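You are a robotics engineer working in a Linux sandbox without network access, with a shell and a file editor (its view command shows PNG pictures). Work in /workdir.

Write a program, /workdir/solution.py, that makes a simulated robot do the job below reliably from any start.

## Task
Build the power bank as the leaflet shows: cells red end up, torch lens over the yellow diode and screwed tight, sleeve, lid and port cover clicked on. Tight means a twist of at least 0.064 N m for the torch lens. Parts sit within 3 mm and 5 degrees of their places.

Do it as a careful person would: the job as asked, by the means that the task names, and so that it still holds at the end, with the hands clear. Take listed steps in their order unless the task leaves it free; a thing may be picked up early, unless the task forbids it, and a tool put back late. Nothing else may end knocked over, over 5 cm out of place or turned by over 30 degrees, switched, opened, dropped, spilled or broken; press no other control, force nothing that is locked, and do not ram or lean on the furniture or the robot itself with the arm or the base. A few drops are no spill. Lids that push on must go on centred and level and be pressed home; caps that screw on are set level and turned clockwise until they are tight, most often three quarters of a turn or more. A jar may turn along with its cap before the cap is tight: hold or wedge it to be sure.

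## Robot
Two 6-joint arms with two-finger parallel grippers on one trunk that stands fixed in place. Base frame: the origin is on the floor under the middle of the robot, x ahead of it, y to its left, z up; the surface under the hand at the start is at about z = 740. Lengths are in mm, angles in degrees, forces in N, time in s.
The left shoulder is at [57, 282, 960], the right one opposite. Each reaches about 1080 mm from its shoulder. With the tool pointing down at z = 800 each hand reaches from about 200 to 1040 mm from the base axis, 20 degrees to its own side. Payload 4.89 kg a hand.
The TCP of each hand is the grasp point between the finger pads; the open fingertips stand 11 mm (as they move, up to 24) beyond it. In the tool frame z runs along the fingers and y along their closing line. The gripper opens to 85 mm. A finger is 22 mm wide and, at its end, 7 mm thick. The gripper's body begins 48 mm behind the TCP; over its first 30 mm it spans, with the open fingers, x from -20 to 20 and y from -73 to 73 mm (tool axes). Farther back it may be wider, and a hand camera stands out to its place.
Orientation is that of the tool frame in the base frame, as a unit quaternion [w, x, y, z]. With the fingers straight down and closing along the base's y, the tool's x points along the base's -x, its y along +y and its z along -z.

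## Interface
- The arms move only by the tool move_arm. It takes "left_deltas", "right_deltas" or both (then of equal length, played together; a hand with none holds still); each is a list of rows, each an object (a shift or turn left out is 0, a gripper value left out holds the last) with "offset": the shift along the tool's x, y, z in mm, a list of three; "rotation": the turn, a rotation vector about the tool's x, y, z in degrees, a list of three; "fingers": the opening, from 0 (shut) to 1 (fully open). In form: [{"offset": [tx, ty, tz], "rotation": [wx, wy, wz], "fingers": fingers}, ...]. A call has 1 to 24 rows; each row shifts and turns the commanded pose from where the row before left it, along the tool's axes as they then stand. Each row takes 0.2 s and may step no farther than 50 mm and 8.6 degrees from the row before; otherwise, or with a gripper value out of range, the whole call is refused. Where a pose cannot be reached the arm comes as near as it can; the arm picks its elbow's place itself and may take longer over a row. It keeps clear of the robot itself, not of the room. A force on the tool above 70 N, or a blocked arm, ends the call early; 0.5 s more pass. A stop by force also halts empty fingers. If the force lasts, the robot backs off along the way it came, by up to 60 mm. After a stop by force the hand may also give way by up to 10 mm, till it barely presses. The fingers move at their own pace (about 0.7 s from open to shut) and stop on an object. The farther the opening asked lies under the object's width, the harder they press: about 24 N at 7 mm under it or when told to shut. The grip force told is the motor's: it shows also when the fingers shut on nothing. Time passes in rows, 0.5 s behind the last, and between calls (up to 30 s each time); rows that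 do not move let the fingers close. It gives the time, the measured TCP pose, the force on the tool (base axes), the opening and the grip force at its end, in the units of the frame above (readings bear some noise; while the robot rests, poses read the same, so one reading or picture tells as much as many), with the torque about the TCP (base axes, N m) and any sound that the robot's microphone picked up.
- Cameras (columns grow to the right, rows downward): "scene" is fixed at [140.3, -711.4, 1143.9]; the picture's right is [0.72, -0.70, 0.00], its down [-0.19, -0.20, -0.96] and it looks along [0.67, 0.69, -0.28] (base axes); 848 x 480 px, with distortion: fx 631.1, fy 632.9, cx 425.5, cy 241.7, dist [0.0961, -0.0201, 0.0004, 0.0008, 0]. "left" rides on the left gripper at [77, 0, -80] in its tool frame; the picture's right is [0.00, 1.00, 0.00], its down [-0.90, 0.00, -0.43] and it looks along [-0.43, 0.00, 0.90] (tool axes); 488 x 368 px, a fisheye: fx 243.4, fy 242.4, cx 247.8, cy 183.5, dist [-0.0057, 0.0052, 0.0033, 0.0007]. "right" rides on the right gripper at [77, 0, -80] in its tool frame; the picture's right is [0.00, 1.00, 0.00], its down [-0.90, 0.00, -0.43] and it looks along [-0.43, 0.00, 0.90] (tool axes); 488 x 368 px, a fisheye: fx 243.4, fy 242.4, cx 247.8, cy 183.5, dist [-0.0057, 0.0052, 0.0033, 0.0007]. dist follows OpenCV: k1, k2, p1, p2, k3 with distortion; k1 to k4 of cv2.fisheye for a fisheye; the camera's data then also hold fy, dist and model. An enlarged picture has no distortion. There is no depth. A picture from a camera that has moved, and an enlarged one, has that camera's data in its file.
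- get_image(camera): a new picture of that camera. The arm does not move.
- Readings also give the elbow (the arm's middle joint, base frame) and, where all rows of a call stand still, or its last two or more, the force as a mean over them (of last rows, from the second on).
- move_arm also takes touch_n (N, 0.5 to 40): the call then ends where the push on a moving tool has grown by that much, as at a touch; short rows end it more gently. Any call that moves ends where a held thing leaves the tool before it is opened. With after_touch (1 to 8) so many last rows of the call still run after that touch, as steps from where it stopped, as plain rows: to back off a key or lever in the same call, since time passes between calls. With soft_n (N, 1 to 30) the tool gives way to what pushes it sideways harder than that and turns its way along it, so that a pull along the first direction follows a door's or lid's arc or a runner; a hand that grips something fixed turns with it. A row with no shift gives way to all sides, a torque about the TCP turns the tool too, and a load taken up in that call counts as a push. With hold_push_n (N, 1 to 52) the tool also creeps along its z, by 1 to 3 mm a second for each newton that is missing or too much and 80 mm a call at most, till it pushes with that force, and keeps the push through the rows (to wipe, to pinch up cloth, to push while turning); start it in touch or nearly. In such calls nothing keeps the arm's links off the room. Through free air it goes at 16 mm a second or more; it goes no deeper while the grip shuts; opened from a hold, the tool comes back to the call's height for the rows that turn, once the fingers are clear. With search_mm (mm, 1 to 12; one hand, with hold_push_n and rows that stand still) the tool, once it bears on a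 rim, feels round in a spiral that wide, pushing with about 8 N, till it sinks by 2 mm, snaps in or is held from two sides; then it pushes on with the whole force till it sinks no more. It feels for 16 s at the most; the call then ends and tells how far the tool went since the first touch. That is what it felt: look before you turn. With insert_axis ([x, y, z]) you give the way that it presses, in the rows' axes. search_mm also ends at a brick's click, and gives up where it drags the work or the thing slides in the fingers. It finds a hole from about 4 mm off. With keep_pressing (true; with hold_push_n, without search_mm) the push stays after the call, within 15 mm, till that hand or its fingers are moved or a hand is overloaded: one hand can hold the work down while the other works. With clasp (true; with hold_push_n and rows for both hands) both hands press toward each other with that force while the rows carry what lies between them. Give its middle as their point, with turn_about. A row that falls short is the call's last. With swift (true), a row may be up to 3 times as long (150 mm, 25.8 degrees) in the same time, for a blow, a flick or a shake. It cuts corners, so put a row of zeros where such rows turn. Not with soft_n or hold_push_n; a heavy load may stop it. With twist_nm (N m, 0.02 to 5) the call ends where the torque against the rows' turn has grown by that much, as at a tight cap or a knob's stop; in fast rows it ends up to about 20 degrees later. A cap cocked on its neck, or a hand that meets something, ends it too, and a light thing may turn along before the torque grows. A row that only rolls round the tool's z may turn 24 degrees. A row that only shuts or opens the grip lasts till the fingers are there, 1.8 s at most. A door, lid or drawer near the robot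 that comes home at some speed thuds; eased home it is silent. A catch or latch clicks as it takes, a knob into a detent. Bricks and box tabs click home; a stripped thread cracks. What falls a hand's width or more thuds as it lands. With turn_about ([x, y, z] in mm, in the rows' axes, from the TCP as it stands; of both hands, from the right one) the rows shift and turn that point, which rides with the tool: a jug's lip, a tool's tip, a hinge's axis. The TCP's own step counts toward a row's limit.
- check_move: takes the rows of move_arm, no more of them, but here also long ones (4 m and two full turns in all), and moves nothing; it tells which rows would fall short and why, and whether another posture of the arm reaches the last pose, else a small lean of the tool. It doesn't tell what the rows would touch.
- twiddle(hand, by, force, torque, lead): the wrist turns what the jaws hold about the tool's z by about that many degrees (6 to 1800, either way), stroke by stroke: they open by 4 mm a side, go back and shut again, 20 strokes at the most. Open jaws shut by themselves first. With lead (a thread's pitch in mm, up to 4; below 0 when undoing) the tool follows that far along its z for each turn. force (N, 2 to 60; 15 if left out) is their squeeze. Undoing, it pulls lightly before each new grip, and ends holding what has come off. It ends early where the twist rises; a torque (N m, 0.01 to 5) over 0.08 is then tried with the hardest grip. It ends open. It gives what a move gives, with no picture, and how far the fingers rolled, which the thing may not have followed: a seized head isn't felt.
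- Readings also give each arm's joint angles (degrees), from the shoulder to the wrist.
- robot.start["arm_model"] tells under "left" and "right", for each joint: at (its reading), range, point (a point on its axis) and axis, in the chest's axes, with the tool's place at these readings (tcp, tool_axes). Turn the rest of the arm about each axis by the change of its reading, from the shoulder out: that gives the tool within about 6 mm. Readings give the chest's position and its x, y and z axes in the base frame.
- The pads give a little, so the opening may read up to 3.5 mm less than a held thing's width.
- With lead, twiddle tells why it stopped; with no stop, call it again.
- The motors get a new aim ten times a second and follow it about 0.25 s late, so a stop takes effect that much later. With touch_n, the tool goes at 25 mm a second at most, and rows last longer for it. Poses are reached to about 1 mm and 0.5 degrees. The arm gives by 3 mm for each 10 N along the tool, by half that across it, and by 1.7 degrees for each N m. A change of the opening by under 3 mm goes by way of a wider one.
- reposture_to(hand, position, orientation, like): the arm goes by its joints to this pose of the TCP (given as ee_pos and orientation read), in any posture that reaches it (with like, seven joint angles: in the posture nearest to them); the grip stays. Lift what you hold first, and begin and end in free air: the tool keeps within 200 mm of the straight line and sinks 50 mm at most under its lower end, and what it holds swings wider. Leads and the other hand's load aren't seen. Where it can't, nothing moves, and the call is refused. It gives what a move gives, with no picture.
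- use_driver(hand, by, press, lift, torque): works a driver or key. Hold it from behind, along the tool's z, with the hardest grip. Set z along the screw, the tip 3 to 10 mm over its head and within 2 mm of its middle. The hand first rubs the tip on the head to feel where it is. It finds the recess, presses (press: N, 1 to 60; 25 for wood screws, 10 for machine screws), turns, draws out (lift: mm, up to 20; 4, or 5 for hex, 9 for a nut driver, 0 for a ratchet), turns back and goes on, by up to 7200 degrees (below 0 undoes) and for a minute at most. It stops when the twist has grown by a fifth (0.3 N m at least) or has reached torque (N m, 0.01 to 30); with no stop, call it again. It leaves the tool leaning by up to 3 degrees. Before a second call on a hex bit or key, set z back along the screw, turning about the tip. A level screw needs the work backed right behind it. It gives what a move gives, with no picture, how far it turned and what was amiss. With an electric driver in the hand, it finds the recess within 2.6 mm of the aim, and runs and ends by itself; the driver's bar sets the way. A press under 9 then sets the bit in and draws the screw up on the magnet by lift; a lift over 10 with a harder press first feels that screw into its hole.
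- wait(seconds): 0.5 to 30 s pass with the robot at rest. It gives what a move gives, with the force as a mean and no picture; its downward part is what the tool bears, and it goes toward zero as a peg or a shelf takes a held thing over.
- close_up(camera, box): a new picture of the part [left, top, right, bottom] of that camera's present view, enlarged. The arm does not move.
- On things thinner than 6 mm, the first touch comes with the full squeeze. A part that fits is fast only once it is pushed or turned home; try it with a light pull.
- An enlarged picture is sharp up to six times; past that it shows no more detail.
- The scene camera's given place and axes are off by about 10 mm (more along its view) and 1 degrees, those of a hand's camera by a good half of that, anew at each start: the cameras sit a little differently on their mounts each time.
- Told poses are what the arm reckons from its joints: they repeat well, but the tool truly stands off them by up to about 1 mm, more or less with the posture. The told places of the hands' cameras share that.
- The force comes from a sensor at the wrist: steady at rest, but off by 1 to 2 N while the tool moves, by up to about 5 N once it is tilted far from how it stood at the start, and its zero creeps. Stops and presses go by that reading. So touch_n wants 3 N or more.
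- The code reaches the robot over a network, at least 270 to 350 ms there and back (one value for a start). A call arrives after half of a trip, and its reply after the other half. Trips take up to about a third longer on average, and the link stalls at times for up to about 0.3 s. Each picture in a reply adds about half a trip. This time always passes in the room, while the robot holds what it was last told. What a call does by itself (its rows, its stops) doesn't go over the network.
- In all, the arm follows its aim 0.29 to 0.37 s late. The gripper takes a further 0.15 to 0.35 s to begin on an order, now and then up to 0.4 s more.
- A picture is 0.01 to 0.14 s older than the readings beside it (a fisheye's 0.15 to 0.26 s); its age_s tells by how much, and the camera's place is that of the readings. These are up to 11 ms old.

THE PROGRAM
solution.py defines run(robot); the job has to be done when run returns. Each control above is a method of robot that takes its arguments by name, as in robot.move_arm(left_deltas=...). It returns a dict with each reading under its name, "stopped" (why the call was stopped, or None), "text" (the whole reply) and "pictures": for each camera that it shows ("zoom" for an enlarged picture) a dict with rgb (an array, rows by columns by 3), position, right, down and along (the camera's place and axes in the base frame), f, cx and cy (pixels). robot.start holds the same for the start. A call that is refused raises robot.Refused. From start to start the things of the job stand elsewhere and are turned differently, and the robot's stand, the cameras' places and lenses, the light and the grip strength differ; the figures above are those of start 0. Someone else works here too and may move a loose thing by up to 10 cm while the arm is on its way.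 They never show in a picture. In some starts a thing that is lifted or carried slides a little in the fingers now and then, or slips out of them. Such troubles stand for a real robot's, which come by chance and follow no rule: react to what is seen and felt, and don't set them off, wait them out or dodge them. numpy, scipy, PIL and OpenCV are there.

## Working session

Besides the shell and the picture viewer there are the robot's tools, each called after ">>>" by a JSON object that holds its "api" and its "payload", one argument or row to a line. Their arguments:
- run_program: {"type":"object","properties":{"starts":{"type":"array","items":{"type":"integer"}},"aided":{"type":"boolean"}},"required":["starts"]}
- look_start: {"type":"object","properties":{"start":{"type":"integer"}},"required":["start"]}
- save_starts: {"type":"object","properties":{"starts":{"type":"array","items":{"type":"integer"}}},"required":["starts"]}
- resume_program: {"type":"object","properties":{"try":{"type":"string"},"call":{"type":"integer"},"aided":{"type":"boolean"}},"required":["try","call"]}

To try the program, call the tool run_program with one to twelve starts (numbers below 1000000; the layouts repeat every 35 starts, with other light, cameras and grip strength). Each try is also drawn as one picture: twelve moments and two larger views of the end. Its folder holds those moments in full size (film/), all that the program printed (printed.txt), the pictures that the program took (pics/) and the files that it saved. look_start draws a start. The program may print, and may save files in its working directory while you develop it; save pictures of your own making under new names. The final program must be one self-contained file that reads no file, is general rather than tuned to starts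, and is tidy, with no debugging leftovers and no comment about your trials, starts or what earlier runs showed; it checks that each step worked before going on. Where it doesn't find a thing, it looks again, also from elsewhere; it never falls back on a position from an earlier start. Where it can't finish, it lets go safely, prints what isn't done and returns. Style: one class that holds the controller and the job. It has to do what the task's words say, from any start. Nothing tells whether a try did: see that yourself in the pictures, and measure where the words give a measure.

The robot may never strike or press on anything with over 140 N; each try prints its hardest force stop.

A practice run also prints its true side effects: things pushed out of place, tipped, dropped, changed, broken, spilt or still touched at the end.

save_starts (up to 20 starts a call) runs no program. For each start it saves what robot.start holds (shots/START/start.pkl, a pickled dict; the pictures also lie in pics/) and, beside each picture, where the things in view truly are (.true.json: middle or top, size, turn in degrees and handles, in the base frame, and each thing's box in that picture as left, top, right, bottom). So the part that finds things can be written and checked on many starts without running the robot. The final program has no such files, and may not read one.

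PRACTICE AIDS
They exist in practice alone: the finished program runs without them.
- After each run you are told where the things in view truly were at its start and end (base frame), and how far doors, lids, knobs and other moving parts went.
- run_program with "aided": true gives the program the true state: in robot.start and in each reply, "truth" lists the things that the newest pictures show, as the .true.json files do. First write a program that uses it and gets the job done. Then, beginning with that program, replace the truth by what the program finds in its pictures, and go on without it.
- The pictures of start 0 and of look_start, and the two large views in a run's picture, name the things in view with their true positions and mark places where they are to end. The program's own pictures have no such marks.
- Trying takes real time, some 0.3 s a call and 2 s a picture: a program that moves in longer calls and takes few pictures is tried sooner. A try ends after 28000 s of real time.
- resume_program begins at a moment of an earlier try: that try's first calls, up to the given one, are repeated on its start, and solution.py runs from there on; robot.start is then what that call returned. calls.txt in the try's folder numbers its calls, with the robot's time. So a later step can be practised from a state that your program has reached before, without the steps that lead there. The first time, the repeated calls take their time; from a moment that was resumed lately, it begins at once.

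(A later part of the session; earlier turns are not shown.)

```bash
cd /workdir; sed -n 260,560p src/f_class.py
```

```text
    # Finding the parts

    def missing(self, name):
        return sum(step.name == name for step in STEPS) - sum(part.kind.name == name for part in self.parts)

    def loose(self, kind):
        return [part for part in self.parts if part.kind is kind and not part.fitted]

    def forget(self, part):
        self.parts = [other for other in self.parts if other is not part]

    def add_sightings(self, views):
        """Takes up those of the missing parts that the views show, the large ones first."""
        for kind in sorted((KINDS[name] for name in GRIPS if self.missing(name)), key=size_of, reverse=True):
            others = self.obstacles()
            fits = [fit for view in views
                    for fit in self.detect(view, kind, view.middle, 160, others, 14 if kind.name == "cell" else 3)]
            for fit in sorted(fits, key=merit, reverse=True):
                taken = np.vstack([posed(self.bench, np.vstack([FLOOR, FURNITURE]))] + [posed(p.pose, p.kind.solids) for p in self.parts])
                if self.missing(kind.name) and clearance(posed(fit.pose, kind.solids), taken) > -0.8 * min(kind.height, 6):
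                    self.parts.append(Record(kind=kind, pose=fit.pose, model=None, fitted=False))

    def overlook(self, x, y, turn):
        """A wide view of the bench around a point."""
        middle = self.bench @ rigid(x, y)
        view = self.visit(self.nearest_arm(middle[:3, 3]), middle[:3, 3], 330, 165, turn)
        view.middle = middle
        return view

    def survey(self):
        for spots in SURVEYS:
            if any(self.missing(name) for name in GRIPS):
                self.add_sightings([self.overlook(*spot) for spot in spots])

    def levelled(self, kind, pose):
        """The pose at rest on the ground, if a part is that near to it. Round parts get their x turned down."""
        if not kind.period and 30 < slant(pose[:3, 2]) < 170:
            pose = pose @ rigid(yaw=heading(-pose[2, :3]))
        turn = max(UPRIGHT + ON_END + ON_SIDE + UPSIDE_DOWN, key=lambda turn: turn[2, :3] @ pose[2, :3])
        middle, tilt = middle_of(kind, pose), np.radians(slant(turn[2, :3], pose[2, :3]))
        level = rigid(*middle[:2], self.ground(middle), heading((pose @ inv(turn))[:3, 0])) @ resting(kind, turn)
        return level if np.hypot(norm(middle_of(kind, level) - middle), size_of(kind) * tilt) < 3 else pose

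    def likeliest(self, part, fits, count, play):
        """The best fits that differ from each other and in which a part rests on something, within that play."""
        kind, others, chosen = part.kind, self.things(part), []
        for fit in sorted(fits, key=lambda fit: -fit.merit):
            solids, middle = posed(fit.pose, kind.solids), middle_of(kind, fit.pose)
            gap = clearance(solids, others)
            rests = gap > -7 and abs(min(gap, clearance(solids, posed(self.bench, FLOOR)))) < play
            new = all(norm(middle - middle_of(kind, other.pose)) > 6 or slant(fit.pose[:3, 2], other.pose[:3, 2]) > 15
                      for other in chosen)
            if len(chosen) < count and rests and new:
                chosen.append(fit)
        return chosen

    def examine(self, views, part):
        """How a part, lying any way up near where it was thought to be, best fits several pictures at once."""
        kind, others, middle = part.kind, self.things(part), middle_of(part.kind, part.pose)
        ground = rigid(*middle[:2], max(self.ground(middle), lowest(posed(part.pose, kind.solids)) - 12))
        starts = self.likeliest(part, [fit for view in views for fit in glimpses(view, kind, [ground], 25, others)], 16, 20)
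        fits = [fit_freely(views, kind, start.model, start.pose, others, (8, 6, 4, 3, 2, 1.5, 1, 1)) for start in starts]
        fits += [fit_freely(views, kind, model, pose, others, (4, 3, 2, 1.5, 1, 1))
                 for model in kind.models for pose in (part.pose, part.pose @ rigid(yaw=180))]
        fit = next(iter(self.likeliest(part, fits, 1, 6)), None)
        if fit and not kind.period and 80 < slant(fit.pose[:3, 2]) < 100:
            fit.score = score_if_rocking(views, fit, others)
        return fit

    def inspect(self, arm, part):
        """Looks from several sides how a part lies; tells whether it is about where it was thought to be."""
        middle, radius = middle_of(part.kind, part.pose), max(size_of(part.kind) + 30, 60)
        sides = ((-100, 0, 10), (-50, -5, 20), (0, -5, 20), (50, -5, 20), (100, 0, 10))
        fit = self.examine([self.visit(arm, middle, 220, radius, *side) for side in sides], part)
        if not fit or fit.score < FAIR_SCORE:
            return False
        part.pose, part.model = self.levelled(part.kind, fit.pose), fit.model
        return True

    def search(self, kind, spots):
        """Looks over spots of the bench for a missing part, and closely at whatever resembles it."""
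        part, inspected = Record(kind=kind, fitted=False), []
        for spot in spots:
            view = self.overlook(*spot)
            fits = glimpses(view, kind, [shifted(view.middle, height * UP) for height in (0, 25, 70)], 160, self.things())
            for fit in self.likeliest(part, fits, 2, 20):
                part.pose, middle = fit.pose, middle_of(kind, fit.pose)
                if fit.score > FAINT_SCORE and all(norm(middle - other) > 15 for other in inspected):
                    inspected.append(middle)
                    if self.inspect(self.nearest_arm(middle), part):
                        self.parts.append(part)
                        return

    def retrieve(self, kind):
        """Looks for a part that was just lost; when no other one is left, all over the bench."""
        if self.last_seen is not None and self.missing(kind.name):
            x, y, _ = carried(inv(self.bench), self.last_seen)
            self.search(kind, [(x, y, turn) for turn in (0, 60, -60)])
        self.last_seen = None
        if not self.loose(kind):
            self.search(kind, SEARCH + FAR_SEARCH)
        if not self.loose(kind):
            raise RuntimeError(f"the {kind.name} was not found")

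    # Planning

    def easiest(self, arm, tools, solids, obstacles, like, rise, spare):
        """The cost and the pose of that tool pose to which the arm comes down most easily.

        Its last way, so high, has to be straight, with that much stretch to spare.
        """
        ranked, best = [], (np.inf, None)
        for tool in downward(tools):
            joints = posture(arm, tool)
            slack = min(joints.slack, posture(arm, shifted(tool, rise * UP)).slack)
            if slack >= spare and abs(joints.roll) < 168 and joints.height > -60:
                rolling = abs(joints.roll) + (0 if like is None else abs(joints.roll - posture(arm, like).roll))
                failures = sum(norm(tool[:3, 3] - failed[:3, 3]) < 10 and abs(tool[:3, 1] @ failed[:3, 1]) > 0.94
                               for failed in self.failed_grips)
                ranked.append((rolling / 60 + max(15 - slack, 0) / 5 + norm(tool[:3, 3] - arm.base) / 100 + 8 * failures, tool))
        for cost, tool in sorted(ranked, key=lambda entry: entry[0]):
            if cost < best[0]:
                way = np.vstack([posed(pose, solids) for pose in column(arm, tool, 75)])
                gap = clearance(way, obstacles, 8)
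                cost += 3 * max(3 - gap, 0) + (8 - gap) / 3 if gap > 0.2 else np.inf
                best = (cost, tool) if cost < best[0] else best
        return best

    def way_to_pick(self, arm, part, grasp, poses, like=None, spare=2):
        obstacles = np.vstack([posed(self.bench, FLOOR), posed(rigid(z=6 * grasp.scrapes), self.things(part))])
        return self.easiest(arm, poses @ grasp.tool, hand_solids(grasp.opening, grasp.width), obstacles, like, 20, spare)

    def way_to_place(self, arm, part, grasp, places, fitting, spare=2):
        rise = 5 + fitting * max(step.lead for step in STEPS if step.name == part.kind.name)
        fingers = NOTHING if fitting else posed(rigid(z=-3.5), finger_solids(grasp.width + 14, grasp.width))
        return self.easiest(arm, placing_tools(places, grasp.hold), np.vstack([HAND_BODY, fingers]),
                            self.obstacles(part), arm.aim, rise, spare)

    def plan(self, part, places, fitting):
        """The handiest arm and grasp to bring a part to one of the places, or None."""
        best, poses = Record(cost=np.inf), same_poses(part.kind, part.pose)
        if not part.kind.period and 30 < slant(part.pose[:3, 2]) < 150:
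            poses = [part.pose @ rigid(yaw=yaw) for yaw in ((0, 180) if slant(part.pose[:3, 2]) < 60 else (0,))]
        suitable = [grasp for grasp in grasps(part, fitting) if len(placing_tools(places, grasp.hold))]
        for grasp, arm in itertools.product(suitable, self.arms):
            cost = grasp.cost + 2 * (not self.stack_view or self.stack_view.arm is not arm)
            if (cost + 12 < best.cost and self.way_to_pick(arm, part, grasp, poses, None, 4)[1] is not None
                    and clearance(hand_solids(grasp.width + 2, grasp.width + 2), posed(grasp.hold, part.kind.solids)) > 0):
                place_cost, place = self.way_to_place(arm, part, grasp, places, fitting, 6)
                if cost + place_cost + 6 < best.cost:
                    pick_cost, pick = self.way_to_pick(arm, part, grasp, poses, place, 4)
                    if cost + place_cost + pick_cost < best.cost:
                        best = Record(cost=cost + place_cost + pick_cost, part=part, arm=arm, grasp=grasp, pick=pick, place=place)
        return best if best.cost < np.inf else None

    def places_aside(self, kind):
        """Lists of places on the table with room for the fingers; those in which the part ends nearer to upright first."""
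        others = np.vstack([posed(part.pose, part.kind.solids) for part in self.parts])
        spots = [self.bench @ rigid(x, y, -MAT.thickness) for x, y in PUT_DOWN_SPOTS]
        spots = [spot for spot in spots if clearance(posed(spot, post(2 * size_of(kind) + 30, 0, 80)), others) > 0]
        ways = [UPRIGHT, LEANING if kind.height < 20 else [], ON_RIDGE if kind.name == "port cover" else ON_END, ON_SIDE + UPSIDE_DOWN]
        return [np.array([spot @ rigid(yaw=yaw) @ resting(kind, turn) for turn in turns for spot in spots[:3] for yaw in range(0, 360, 30)])
                for turns in ways if turns and spots]

    def ways_out(self, part):
        """Level shifts that bring a part, without meeting anything, to where the fingers have room; the shortest first."""
        kind, others, middle = part.kind, self.things(part), middle_of(part.kind, part.pose)
        length, width = 2 * kind.solids[:, 12:14].max(0)
        for distance, skew, angle in itertools.product(range(25, 110, 12), (0, 12, -12), range(0, 360, 90)):
            shift = distance * rigid(yaw=heading(part.pose[:3, 0]) + angle + skew)[:3, 0]
            way = np.vstack([posed(rigid(*share * shift[:2], 2) @ part.pose, kind.solids) for share in np.linspace(0.1, 1, 10)])
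            end = rigid(*(middle + shift)[:2], self.ground(middle), heading(part.pose[:3, 0]))
            room = max(clearance(posed(end, slab(30, width + 28, 0, 40, x * length)), others) for x in (-0.35, 0, 0.35))
            if self.ground(middle + shift) <= self.ground(middle) and clearance(way, others) > -2 and room > 1:
                yield shift

    def plan_pushing(self, part, place):
        """How the shut fingers can push a flat part by its edge into its place, if that is near, or else into the open."""
        kind, middle = part.kind, middle_of(part.kind, part.pose)
        if not kind.period or kind.height > 30 or abs(part.pose[2, 2]) < 0.8:
            return None
        home = (middle_of(kind, place) - middle) * (1, 1, 0)
        for shift in [home] if norm(home) < 15 else self.ways_out(part):
            ahead, stroke = unit(shift), shift + 8 * unit(shift)
            obstacles = np.vstack([posed(rigid(*-share * stroke), self.things(part)) for share in np.linspace(0, 1, 5)])
            depth = min(kind.solids[:, 12:14].max(0) / (abs(ahead @ part.pose[:3, :2]) + 1e-6))
            for aside, arm in itertools.product((0, 5, -5, 10, -10), self.arms):
                rim = aside * np.cross(UP, ahead) - depth * ahead
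                rim = middle + rim - UP * (rim @ part.pose[:3, 2] / part.pose[2, 2] + kind.height / 2 + 2.5)
                spot = rim - 15 * ahead + UP * max(self.ground(middle) - rim[2], 0)
                tools = [rigid(*spot, heading(ahead) + yaw) @ FINGERS_DOWN @ rigid(pitch=tilt)
                         @ rigid(11 * np.sign(tilt), z=-finger_length(0)) for yaw in (90, -90) for tilt in (0, 8, -8, 16, -16, 24, -24)]
                tools = [tool for tool in tools if posture(arm, shifted(tool, stroke)).slack > 3]
                _, tool = self.easiest(arm, np.reshape(tools, (-1, 4, 4)), hand_solids(0), obstacles, None, 20, 3)
                if tool is not None:
                    return Record(part=part, arm=arm, tool=tool, shift=shift, stroke=stroke)
        return None

    # Handling

    def glance(self, arm, part):
        """Tells whether one picture shows the part where it was thought to be, and corrects its pose."""
        kind = part.kind
        view = self.look(arm, middle_of(kind, part.pose), size_of(kind) + 18)
        if part.model:
            fit = fit_model([view], part.model, part.pose, [0.5] * 6, self.things(part), reaches=(2, 1.5, 1, 1))
            pose = self.levelled(kind, fit.pose) if fit.score > FAIR_SCORE else None
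        else:
            pose = next((fit.pose for fit in self.detect(view, kind, part.pose, 12, self.obstacles(part), 2)), None)
        if pose is not None:
            part.pose = pose
        return pose is not None

    def pick(self, plan):
        """Looks at the part once more and takes it."""
        arm, part, grasp = plan.arm, plan.part, plan.grasp
        self.travel(arm, plan.pick, grasp.opening)
        in_sight = self.glance(arm, part)
        if not in_sight and not self.inspect(arm, part):
            self.lose(part, "was not where it had been seen")
        part.pose = nearest(same_poses(part.kind, part.pose), plan.pick @ inv(grasp.tool))
        _, tool = self.way_to_pick(arm, part, grasp, [part.pose])
        if tool is None:
            raise InterruptedError(f"the {part.kind.name} needs another grasp")
        if not in_sight:
            self.travel(arm, tool, grasp.opening)
        self.failed_grips.append(tool)
        if not self.lower(arm, tool):
            self.lose(part, "could not be reached")
        if grasp.scrapes:
            self.lower(arm, shifted(tool, -5 * UP), 1, 3, near=10)
        self.grip(arm, 0)
        if abs(self.opening(arm) - grasp.width) > 3:
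            self.let_go(arm, max(grasp.opening, self.opening(arm) + 8))
            self.lose(part, "was not caught")
        self.failed_grips.pop()
        arm.load, part.hold, part.width, part.model = part, grasp.hold, grasp.width, None

    def lose(self, part, reason):
        self.forget(part)
        self.last_seen = part.pose[:3, 3]
        raise InterruptedError(f"the {part.kind.name} {reason}")

    def let_go(self, arm, opening):
        if arm.load:
            arm.load.pose, arm.load = self.tool_pose(arm) @ arm.load.hold, None
        self.move(arm, [opening, *column(arm, arm.aim, 30)[:1]], step=10, rest=0)

    def measure_hold(self, arm):
        """Looks how the part lies in the fingers; tells whether it could be seen."""
        part, tool = arm.load, self.tool_pose(arm)
        guess, others = tool @ part.hold, self.obstacles()
        view = self.look(arm, carried(guess, part.kind.height / 2 * UP), size_of(part.kind) + 12)
        spread = [3, 0.5, 1, 0.5, 3, 1] if size_of(part.kind) > 30 else [3, 0.5, 0.3, 0.3, 0.3, 1]
        pose = self.measure(view, part.kind, guess, spread, others, 10, 0.2, FAIR_SCORE)
        if pose is not None:
            part.hold = inv(tool) @ pose
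        return pose is not None

    def put_aside(self, arm):
        """Puts the held part on a free place of the table, as near to upright as the hand can turn it."""
        part = arm.load
        tools = (self.way_to_place(arm, part, part, places, False)[1] for places in self.places_aside(part.kind))
        tool = next((tool for tool in tools if tool is not None), None)
        if tool is None:
            raise RuntimeError(f"there is no room to put the {part.kind.name} down")
        place = tool @ part.hold
        self.travel(arm, tool)
        self.lower(arm, shifted(tool, 10 * UP))
        self.lower(arm, shifted(tool, -8 * UP), 1.5, 3, near=30)
        self.let_go(arm, part.width + 14)
        part.pose = place
        if slant(place[:3, 2]) > 1 and not self.inspect(arm, part):
            self.lose(part, "did not stay where it was put")

    def push(self, plan):
        arm, part = plan.arm, plan.part
        self.pushes += 1
        self.travel(arm, plan.tool, 1)
        if self.lower(arm, shifted(plan.tool, 3 * UP)):
            self.lower(arm, shifted(plan.tool, -2 * UP), 1, 3, near=10)
            self.move(arm, [shifted(arm.aim, plan.stroke)], step=4, touch_n=12)
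            self.move(arm, [shifted(arm.aim, 4 * (UP - unit(plan.shift)))])
            part.pose = shifted(part.pose, plan.shift)
        if not self.inspect(arm, part):
            self.lose(part, "did not go where it was pushed")

    def sight_stack(self, step, plan):
        """Measures the part that the next one goes on, with the hand turned as it will be for fitting it."""
        arm, kind, view = plan.arm, step.on, self.stack_view
        guess = self.stack @ rigid(z=LEVELS[kind.name])
        top = carried(guess, kind.height * UP)
        fresh = view and view.arm is arm and norm(turn_between(view.tool, plan.place)) < 45
        for turn in (None, 40, -40):
            if turn:
                view = self.visit(arm, top, 190, 85, turn)
            elif not fresh:
                self.travel(arm, shifted(plan.place, 60 * UP), 85)
                view = self.stack_view = self.look(arm, top, 85)
            pose = self.measure(view, kind, guess, [2, 2, 0.7, 0.3, 0.3, 1], grown(self.obstacles(), -1), 4)
            if pose is not None:
```

```bash
cd /workdir; sed -n 560,810p src/f_class.py
```

```text
            if pose is not None:
                self.stack = rigid(*pose[:2, 3], self.bench[2, 3], heading(pose[:3, 0]))
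                return
        self.stack_view, self.last_seen = None, top
        raise InterruptedError(f"the {kind.name} was not seen in its place")

    def insert(self, arm, step, place):
        """Slides the held part into its place, feeling around where it catches."""
        part = arm.load
        if not self.measure_hold(arm):
            raise InterruptedError(f"the {step.name} was not seen in the fingers")
        _, tool = self.way_to_place(arm, part, part, [place], True)
        if tool is None:
            raise InterruptedError(f"the {step.name} lies badly in the fingers")
        tips = lowest(posed(tool, finger_solids(self.opening(arm))))
        tool = shifted(tool, UP * max(place[2, 3] + step.ledge - tips, 0))
        entry = shifted(tool, UP * (step.lead + 3))
        self.zero_force(arm, column(arm, entry, max(arm.aim[2, 3] - entry[2, 3], 0)))
        beyond = 0 if step.falls else 3
        play = 2 + (THREAD_LENGTH if step.screws else 3 if step.clicks else 0)
        for x, y in FEELING:
            if self.lower(arm, shifted(tool, (x, y, -beyond)), 3 if step.lead > 20 else 2, 3, beyond + play):
                return
        raise InterruptedError(f"the {step.name} did not go in")

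    def click_home(self, arm, step, since):
        """Presses until the catch takes, giving way sideways; tells whether it bears a light pull, or was heard to take."""
        for _ in range(20):
            force = self.force(arm)
            if self.latched(since) and force[2] > 2 or force[2] > step.clicks:
                break
            self.move(arm, [shifted(arm.aim, (0.1 * force[0], 0.1 * force[1], -1.5))], rest=3)
        if not step.pull:
            return self.latched(since)
        self.ease(arm)
        resting = arm.aim
        self.ease(arm, step.pull)
        holds = self.force(arm)[2] < -3
        self.move(arm, [resting], step=2, rest=2)
        return holds

    def screw_on(self, arm):
        """Runs the lens down its thread and tells whether it came to the measured twist.

        The grip stays light, since a hard one can lever the sleeve out of its catch.
        """
        part, since = arm.load, len(self.sounds)
        part.pose, arm.load = self.tool_pose(arm) @ part.hold, None
        self.grip(arm, part.width + 8)
        for _ in range(5):
            self.call("twiddle", hand=arm.name, by=500, torque=0.04, lead=THREAD_PITCH, force=8)
            if self.reading["stopped"]:
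                break
        arm.aim = self.tool_pose(arm)
        if "pop" in self.sounds[since:]:
            return False
        self.move(arm, [arm.aim @ rigid(yaw=min(posture(arm, arm.aim).roll + 60, 0))], rest=6)
        slack = self.twist(arm)
        self.grip(arm, part.width - 5.5)
        before = 0.0
        for _ in range(30):
            self.move(arm, [arm.aim @ rigid(yaw=3)], rest=5)
            twist = self.twist(arm) - slack
            if min(before, twist) > LENS_TORQUE or twist > 1.4 * LENS_TORQUE:
                return True
            before = twist
        return False

    def reseat(self, step):
        """Grips a clicked part as it was gripped before and presses it home; tells whether it holds."""
        arm, tool, width = self.seats[step.name]
        self.travel(arm, tool, width + 16)
        if not self.lower(arm, tool):
            return False
        self.zero_force(arm)
        since = len(self.sounds)
        self.grip(arm, 0)
        holds = self.click_home(arm, step, since) or not step.pull
        self.let_go(arm, width + 12)
        return holds

    def secure(self):
        """Goes over the clicked parts for as long as a catch is heard to let go."""
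        for _ in range(5):
            since = len(self.sounds)
            if "pop" not in self.sounds[self.sounds_settled:]:
                return
            self.stack_view = None
            if all(self.reseat(step) for step in STEPS[:self.steps_done] if step.clicks):
                self.sounds_settled = since
        raise RuntimeError("the case does not stay shut")

    def confirm(self, arm, part, place):
        """Looks whether the part sits in its place."""
        kind, top = part.kind, carried(self.stack, (place[2, 3] - self.stack[2, 3] + part.kind.height) * UP)
        self.travel(arm, shifted(arm.aim, 35 * UP), 85)
        view = self.stack_view = self.look(arm, top, 85)
        for turn in (40, -40, None):
            pose = self.measure(view, kind, place, [2, 2, 2, 2, 2, 2] if kind.period else [2, 2, 0.5, 0.1, 0.1, 1], grown(self.obstacles(part), -1))
            if pose is not None and sits(kind, pose, place):
                part.pose = pose
                return
            if turn:
                view = self.visit(arm, top, 190, 85, turn)
        self.lose(part, "was not seen to sit right")

    # The job

    def fasten(self, arm, step, since):
        """Clicks or screws the held part on where its step says so, and lets go of it.

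        A part whose catch has not been heard at all stays in the hand, to be set in anew.
        """
        width, fast = arm.load.width, True
        if step.clicks:
            fast = self.click_home(arm, step, since)
            self.seats[step.name] = arm, self.tool_pose(arm), width
        if step.screws:
            fast = self.screw_on(arm)
        if fast or step.screws or self.sounds[since:]:
            self.let_go(arm, width + 12)
        if not fast:
            raise InterruptedError(f"the {step.name} is not fast yet")

    def fit(self, step, plan):
        arm, part = plan.arm, plan.part
        self.sight_stack(step, plan)
        self.pick(plan)
        place = nearest(same_poses(part.kind, self.stack @ step.offset), plan.place @ part.hold)
        self.travel(arm, place @ inv(part.hold))
        since, self.stack_view = len(self.sounds), None
        self.insert(arm, step, place)
        self.fasten(arm, step, since)
        part.pose = place
        self.confirm(arm, part, place)
        part.fitted = True

    def adopt(self, step, part, places):
        """Finishes a step whose part has turned out to be in its place already."""
        self.stack_view = None
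        if step.clicks or step.screws:
            plan = self.plan(part, places, True)
            if not plan:
                raise RuntimeError(f"the {step.name} cannot be gripped in its place")
            since = len(self.sounds)
            self.pick(plan)
            self.fasten(plan.arm, step, since)
        part.fitted = True

    def plan_aside(self, parts):
        plans = (self.plan(part, places, False) for places in self.places_aside(parts[0].kind) for part in parts)
        return next(filter(None, plans), None)

    def rearrange(self, parts, place):
        """Brings one of the parts to where it can be taken better, or else takes a neighbour away."""
        plan = self.plan_aside(parts)
        pushing = not plan and self.pushes < 4 and next(filter(None, (self.plan_pushing(part, place) for part in parts)), None)
        if pushing:
            self.push(pushing)
            return
        around = sorted((clearance(posed(part.pose, part.kind.solids), posed(other.pose, other.kind.solids), 90), number)
                        for part in parts for number, other in enumerate(self.parts)
                        if not other.fitted and other.kind is not part.kind)
        for gap, number in around:
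            if not plan and gap < 90:
                plan = self.plan_aside([self.parts[number]])
        if not plan:
            raise RuntimeError(f"the {parts[0].kind.name} cannot be gripped where it lies")
        self.pick(plan)
        self.put_aside(plan.arm)

    def attempt(self, step):
        """Fits the step's part, or else makes it easier to fit; tells whether the step is done."""
        kind = KINDS[step.name]
        places = same_poses(kind, self.stack @ step.offset)
        loose = sorted(self.loose(kind), key=lambda part: norm(part.pose[:3, 3] - self.stack[:3, 3]))
        on_stack = [part for part in loose if clearance(posed(part.pose, kind.solids), posed(self.stack, OVER_THE_JIG)) < 0]
        for part in on_stack:
            if sits(kind, part.pose, places[0], 5 if step.clicks or step.screws else 2.7):
                self.adopt(step, part, places)
                return True
        handy = [part for part in loose if not on_stack and (kind.period or slant(part.pose[:3, 2]) < 8)]
        plan = next(filter(None, (self.plan(part, places, True) for part in handy)), None)
        if plan:
            self.fit(step, plan)
            return True
        self.rearrange(on_stack or loose, places[0])
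        return False

    def empty_hands(self):
        for arm in self.arms:
            if arm.load:
                self.put_aside(arm)

    def carry_out(self, step):
        self.failed_grips, self.pushes = [], 0
        for _ in range(ATTEMPTS):
            try:
                self.empty_hands()
                self.secure()
                self.retrieve(KINDS[step.name])
                if self.attempt(step):
                    return
            except InterruptedError as trouble:
                print(f"Trying again: {trouble}.")
        raise RuntimeError(f"the {step.name} could not be fitted")

    def prepare(self):
        for arm in self.arms:
            self.travel(arm, arm.home)
        self.find_jig()
        for arm in self.arms:
            self.calibrate(arm)
        self.survey()

    def withdraw(self):
        """Puts down what the hands hold and takes them clear of the bench."""
        for _ in range(3):
            try:
                self.empty_hands()
                for arm in self.arms:
                    self.travel(arm, arm.home)
                return
            except (RuntimeError, InterruptedError) as trouble:
                print(f"While withdrawing: {trouble}.")

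    def build(self):
        try:
            if self.stack is None:
                self.prepare()
            for step in STEPS[self.steps_done:]:
                self.carry_out(step)
                self.steps_done += 1
            self.secure()
            print("The power bank is built.")
        except (RuntimeError, InterruptedError) as trouble:
            left = [step.name for step in STEPS[self.steps_done:]] or ["the last check of the catches"]
            print(f"Stopped: {trouble}. Not done: {', '.join(left)}.")
        self.withdraw()


def run(robot):
    PowerBankBuilder(robot).build()
```

```bash
cd /workdir; echo 'b.build()' > dev/mode.py; python dev/tv.py 50/73 4 450 56-67; cat dev/iv.py; grep -n "" runs/050_start73/log.txt | sed -n '/left the fingers/,$p' | head -80
```

```text
"""offline examine: python dev/iv.py 33/0:29,34 33/17 [draw] [given]"""
from sv import *
def stream(run,name):
    R=[]
    with open(rundir(run)+f'/{name}.stream','rb') as f:
        while True:
            try: R.append(pickle.load(f))
            except EOFError: return R
def draw2(view,model,pose,rgb,others=NONE):
    seen=find_edges(view,model,pose,1,others); im=np.ascontiguousarray(rgb[...,::-1])
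    ok=seen.found&(abs(seen.offsets)<seen.plays+0.6*seen.pixel)
    for u,v,o in zip(pixels(view,seen.points),seen.visible,ok):
        if abs(u).max()<5000: cv2.circle(im,tuple(int(a) for a in u*16),28,(255,255,0) if o else (255,0,255) if v else (128,128,128),-1,cv2.LINE_AA,4)
    return im
def crop(im,view,kind,pose,k=1.5):
    c=pixels(view,middle_of(kind,pose)); r=int(k*size_of(kind)*view.f/norm(view.camera[:3,3]-pose[:3,3]))
    return cv2.getRectSubPix(im,(2*r,2*r),tuple(map(float,c)))
def cases(args):
    for a in args:
        if not a[0].isdigit(): continue
        run,_,sel=a.partition(':'); S=load(run); b=builder(run)
        for first,name,before,bench,others,result in stream(run,'inspects'):
            if sel and str(first) not in sel.split(',') and name.split()[-1] not in sel.split(','): continue
            b.bench=bench; b.parts=[Record(kind=KINDS[n],pose=p) for n,p in others]
            yield run,first,b,Record(kind=KINDS[name],pose=before,model=None),[view_of(z) for z in S[first:first+5]],S[first:first+5],result
if __name__=='__main__':
    ims=[]
    for run,first,b,part,V,Z,result in cases(sys.argv[1:]):
        t=time.time(); k=part.kind
        f=max((fit_freely(V,k,m,part.pose,b.things(part),(4,3,2,1.5,1,1)) for m in k.models),key=lambda f:f.merit) if 'given' in sys.argv else b.examine(V,part)
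        print(run,first,k.name,f and f"mid {middle_of(k,f.pose)} yaw {heading(f.pose[:3,0]):.0f} tilt {slant(f.pose[:3,2]):.0f} sc {f.score:.2f} vis {f.visible:.2f} {f.model.tilts}",'| was',None if result is None else f'{middle_of(k,result)} tilt {slant(result[:3,2]):.0f}',f'{time.time()-t:.0f}s',flush=True)
        if f and 'draw' in sys.argv: ims+=[label(crop(draw2(v,f.model,f.pose,z['rgb'],b.things(part)),v,k,f.pose,1.5 if size_of(k)<40 else 1.1),str(first),300) for v,z in zip(V,Z)]
    if ims: grid(ims,5)
327:    TROUBLE the cell left the fingers
328:    SEARCH cell 3 [-114.  277.    0.]
329:186 t448/560 l overlook>visit>travel n8 at [695.4, 295.2, 973.8] F [0.1, 0.1, -0.6] Tz 0.02 w 85.1  
330:187 pic#59 left overlook>visit>look
331:    candidates ['[735. 347. 777.] tilt 70 sc 0.60', '[744. 370. 871.] tilt 10 sc 0.44']
332:188 t464/584 l inspect>visit>travel n17 at [724.5, 311.6, 913.8] F [0.9, 0.5, 0.0] Tz 0.02 w 85.1  
333:189 pic#60 left inspect>visit>look
334:190 t468/587 l inspect>visit>travel n11 at [729.4, 356.2, 903.4] F [-0.7, 0.1, -0.3] Tz 0.02 w 85.1  
335:191 pic#61 left inspect>visit>look
336:192 t472/591 l inspect>visit>travel n12 at [725.5, 349.2, 903.9] F [0.7, 0.9, -0.5] Tz 0.01 w 85.1  
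337:193 pic#62 left inspect>visit>look
338:194 t476/595 l inspect>visit>travel n12 at [727.4, 341.7, 903.2] F [-0.3, 1.2, -0.3] Tz -0.05 w 85.1  
339:195 pic#63 left inspect>visit>look
340:196 t479/598 l inspect>visit>travel n11 at [732.6, 385.8, 913.8] F [-0.4, 0.5, -0.1] Tz -0.01 w 85.1  
341:197 pic#64 left inspect>visit>look
342:    INSPECT cell pics 60 from [735.1  347.23 776.93] -> False [738.51 321.48 767.09] yaw 139.0 tilt 83.8 sc 0.60 vis 0.87 (10, 180) False | mid [735.1 347.2 776.9] true [741.0, 354.0, 764.0] 176.0 111 8s
343:198 t490/614 l overlook>visit>travel n10 at [712.9, 240.0, 974.5] F [-0.1, 1.2, -0.6] Tz 0.0 w 85.1  
344:199 pic#65 left overlook>visit>look
345:    candidates ['[770. 147. 796.] tilt 4 sc 0.62', '[733. 145. 793.] tilt 12 sc 0.62']
346:200 t508/636 l inspect>visit>travel n24 at [750.2, 112.9, 934.7] F [0.1, 1.2, -0.4] Tz 0.02 w 85.1  
347:201 t510/637 l inspect>visit>travel n2 at [750.4, 113.3, 932.4] F [-0.2, 0.6, -0.3] Tz -0.02 w 85.1  
348:202 pic#66 left inspect>visit>look
349:203 t513/640 l inspect>visit>travel n11 at [767.6, 155.8, 922.0] F [-0.1, 0.7, -0.9] Tz 0.02 w 85.1  
350:204 pic#67 left inspect>visit>look
351:205 t517/643 l inspect>visit>travel n12 at [761.3, 150.2, 922.2] F [1.3, 0.5, 0.3] Tz 0.02 w 85.1  
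352:206 pic#68 left inspect>visit>look
353:207 t521/645 l inspect>visit>travel n12 at [762.1, 141.6, 922.2] F [-0.1, 1.3, -1.4] Tz -0.01 w 85.1  
354:208 pic#69 left inspect>visit>look
355:209 t524/648 l inspect>visit>travel n11 at [777.2, 184.1, 932.2] F [0.2, 0.0, -0.8] Tz 0.0 w 85.1  
356:210 pic#70 left inspect>visit>look
357:    INSPECT cell pics 66 from [770.48 146.54 795.72] -> False [736.94 156.49 764.13] yaw 81.7 tilt 11.5 sc 0.14 vis 1.00 (0, 50) False | mid [770.5 146.5 795.7] true [853.0, 49.0, 786.0] 40.0 0 6s
358:211 t537/661 l inspect>visit>travel n24 at [722.1, 123.3, 929.9] F [0.4, 1.2, -0.4] Tz 0.0 w 85.1  
359:212 t539/663 l inspect>visit>travel n6 at [712.2, 112.0, 929.7] F [0.0, 1.0, 0.0] Tz 0.0 w 85.1  
360:213 pic#71 left inspect>visit>look
361:214 t543/666 l inspect>visit>travel n11 at [729.9, 154.5, 919.5] F [-0.5, 1.1, -0.1] Tz 0.03 w 85.1  
362:215 pic#72 left inspect>visit>look
363:216 t546/669 l inspect>visit>travel n12 at [723.7, 148.7, 919.0] F [0.3, 1.0, -0.3] Tz 0.01 w 85.1  
364:217 pic#73 left inspect>visit>look
365:218 t550/671 l inspect>visit>travel n12 at [724.0, 141.1, 919.4] F [0.7, 1.7, -0.8] Tz 0.0 w 85.1  
366:219 pic#74 left inspect>visit>look
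367:220 t554/674 l inspect>visit>travel n11 at [740.2, 183.0, 929.4] F [0.7, 0.3, -0.6] Tz 0.0 w 85.1  
368:221 pic#75 left inspect>visit>look
369:    INSPECT cell pics 71 from [732.61 145.43 792.59] -> False [751.72 128.   767.93] yaw 108.2 tilt 34.4 sc 0.10 vis 1.00 (0, 50) False | mid [732.6 145.4 792.6] true [853.0, 49.0, 786.0] 40.0 0 8s
370:222 t568/692 l overlook>visit>travel n24 at [733.5, 327.9, 974.1] F [1.0, 0.2, -1.2] Tz 0.0 w 85.1  
371:223 t569/693 l overlook>visit>travel n3 at [733.6, 335.0, 974.0] F [0.7, 0.9, 0.2] Tz -0.01 w 85.1  
372:224 pic#76 left overlook>visit>look
373:    candidates ['[795.  96. 772.] tilt 49 sc 0.59', '[742. 375. 778.] tilt 51 sc 0.49']
374:225 t588/735 l inspect>visit>travel n12 at [773.7, 63.1, 908.9] F [0.5, 0.6, -1.3] Tz 0.0 w 85.1  
375:226 pic#77 left inspect>visit>look
376:227 t591/737 l inspect>visit>travel n11 at [793.0, 104.5, 898.2] F [0.7, 0.2, -0.2] Tz 0.01 w 85.1  
377:228 pic#78 left inspect>visit>look
378:229 t595/740 l inspect>visit>travel n12 at [786.5, 99.8, 898.1] F [1.2, 1.0, -1.3] Tz -0.01 w 85.1  
379:230 pic#79 left inspect>visit>look
380:231 t599/743 l inspect>visit>travel n12 at [786.1, 91.8, 898.6] F [0.2, 1.2, 0.2] Tz 0.01 w 85.1  
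381:232 pic#80 left inspect>visit>look
382:233 t602/746 l inspect>visit>travel n11 at [803.4, 132.4, 908.4] F [0.5, 0.9, -1.4] Tz 0.03 w 85.1  
383:234 pic#81 left inspect>visit>look
384:    INSPECT cell pics 77 from [794.89  95.75 771.96] -> False [840.71  77.5  749.96] yaw 143.0 tilt 43.8 sc 0.04 vis 1.00 (0, 50) False | mid [794.9  95.7 772. ] true [853.0, 49.0, 786.0] 40.0 0 8s
385:    SEARCH END missing 1
386:    SEARCH cell 49 [-90 200   0]
387:235 t615/768 l overlook>visit>travel n18 at [721.5, 222.2, 974.0] F [1.5, 1.0, -0.9] Tz -0.03 w 85.1  
388:236 pic#82 left overlook>visit>look
389:    candidates ['[818.  79. 810.] tilt 12 sc 0.61', '[844. 124. 786.] tilt 39 sc 0.56']
390:237 t634/807 l inspect>visit>travel n18 at [796.6, 47.2, 947.0] F [0.4, 1.7, -0.7] Tz 0.02 w 85.1  
391:238 pic#83 left inspect>visit>look
392:239 t637/810 l inspect>visit>travel n11 at [815.8, 88.4, 936.3] F [-0.4, 1.3, -1.2] Tz 0.01 w 85.1  
393:240 pic#84 left inspect>visit>look
394:241 t641/813 l inspect>visit>travel n11 at [809.8, 83.4, 936.7] F [0.9, 0.3, -0.6] Tz 0.02 w 85.1  
395:242 pic#85 left inspect>visit>look
396:243 t645/816 l inspect>visit>travel n12 at [809.5, 75.4, 936.6] F [1.2, 1.6, -0.5] Tz 0.02 w 85.1  
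397:244 pic#86 left inspect>visit>look
398:245 t648/818 l inspect>visit>travel n11 at [827.9, 116.7, 947.3] F [1.2, 1.6, -1.1] Tz -0.01 w 85.1  
399:246 pic#87 left inspect>visit>look
400:    INSPECT cell pics 83 from [818.34  79.45 810.47] -> False [808.45  76.18 768.26] yaw 23.5 tilt 62.0 sc 0.23 vis 0.91 (0, 50) False | mid [818.3  79.4 810.5] true [853.0, 49.0, 786.0] 40.0 0 8s
401:247 t662/845 l inspect>visit>travel n24 at [824.9, 94.1, 925.5] F [0.1, 1.2, -1.0] Tz 0.02 w 85.1  
402:248 t664/846 l inspect>visit>travel n5 at [824.5, 90.9, 922.4] F [0.0, 1.5, -0.2] Tz -0.01 w 85.1  
403:249 pic#88 left inspect>visit>look
404:250 t668/848 l inspect>visit>travel n11 at [841.0, 132.9, 912.1] F [0.6, 0.2, -1.6] Tz -0.01 w 85.1  
405:251 pic#89 left inspect>visit>look
406:252 t672/852 l inspect>visit>travel n12 at [835.4, 127.7, 912.1] F [0.9, 0.2, -1.0] Tz 0.0 w 85.1  
```

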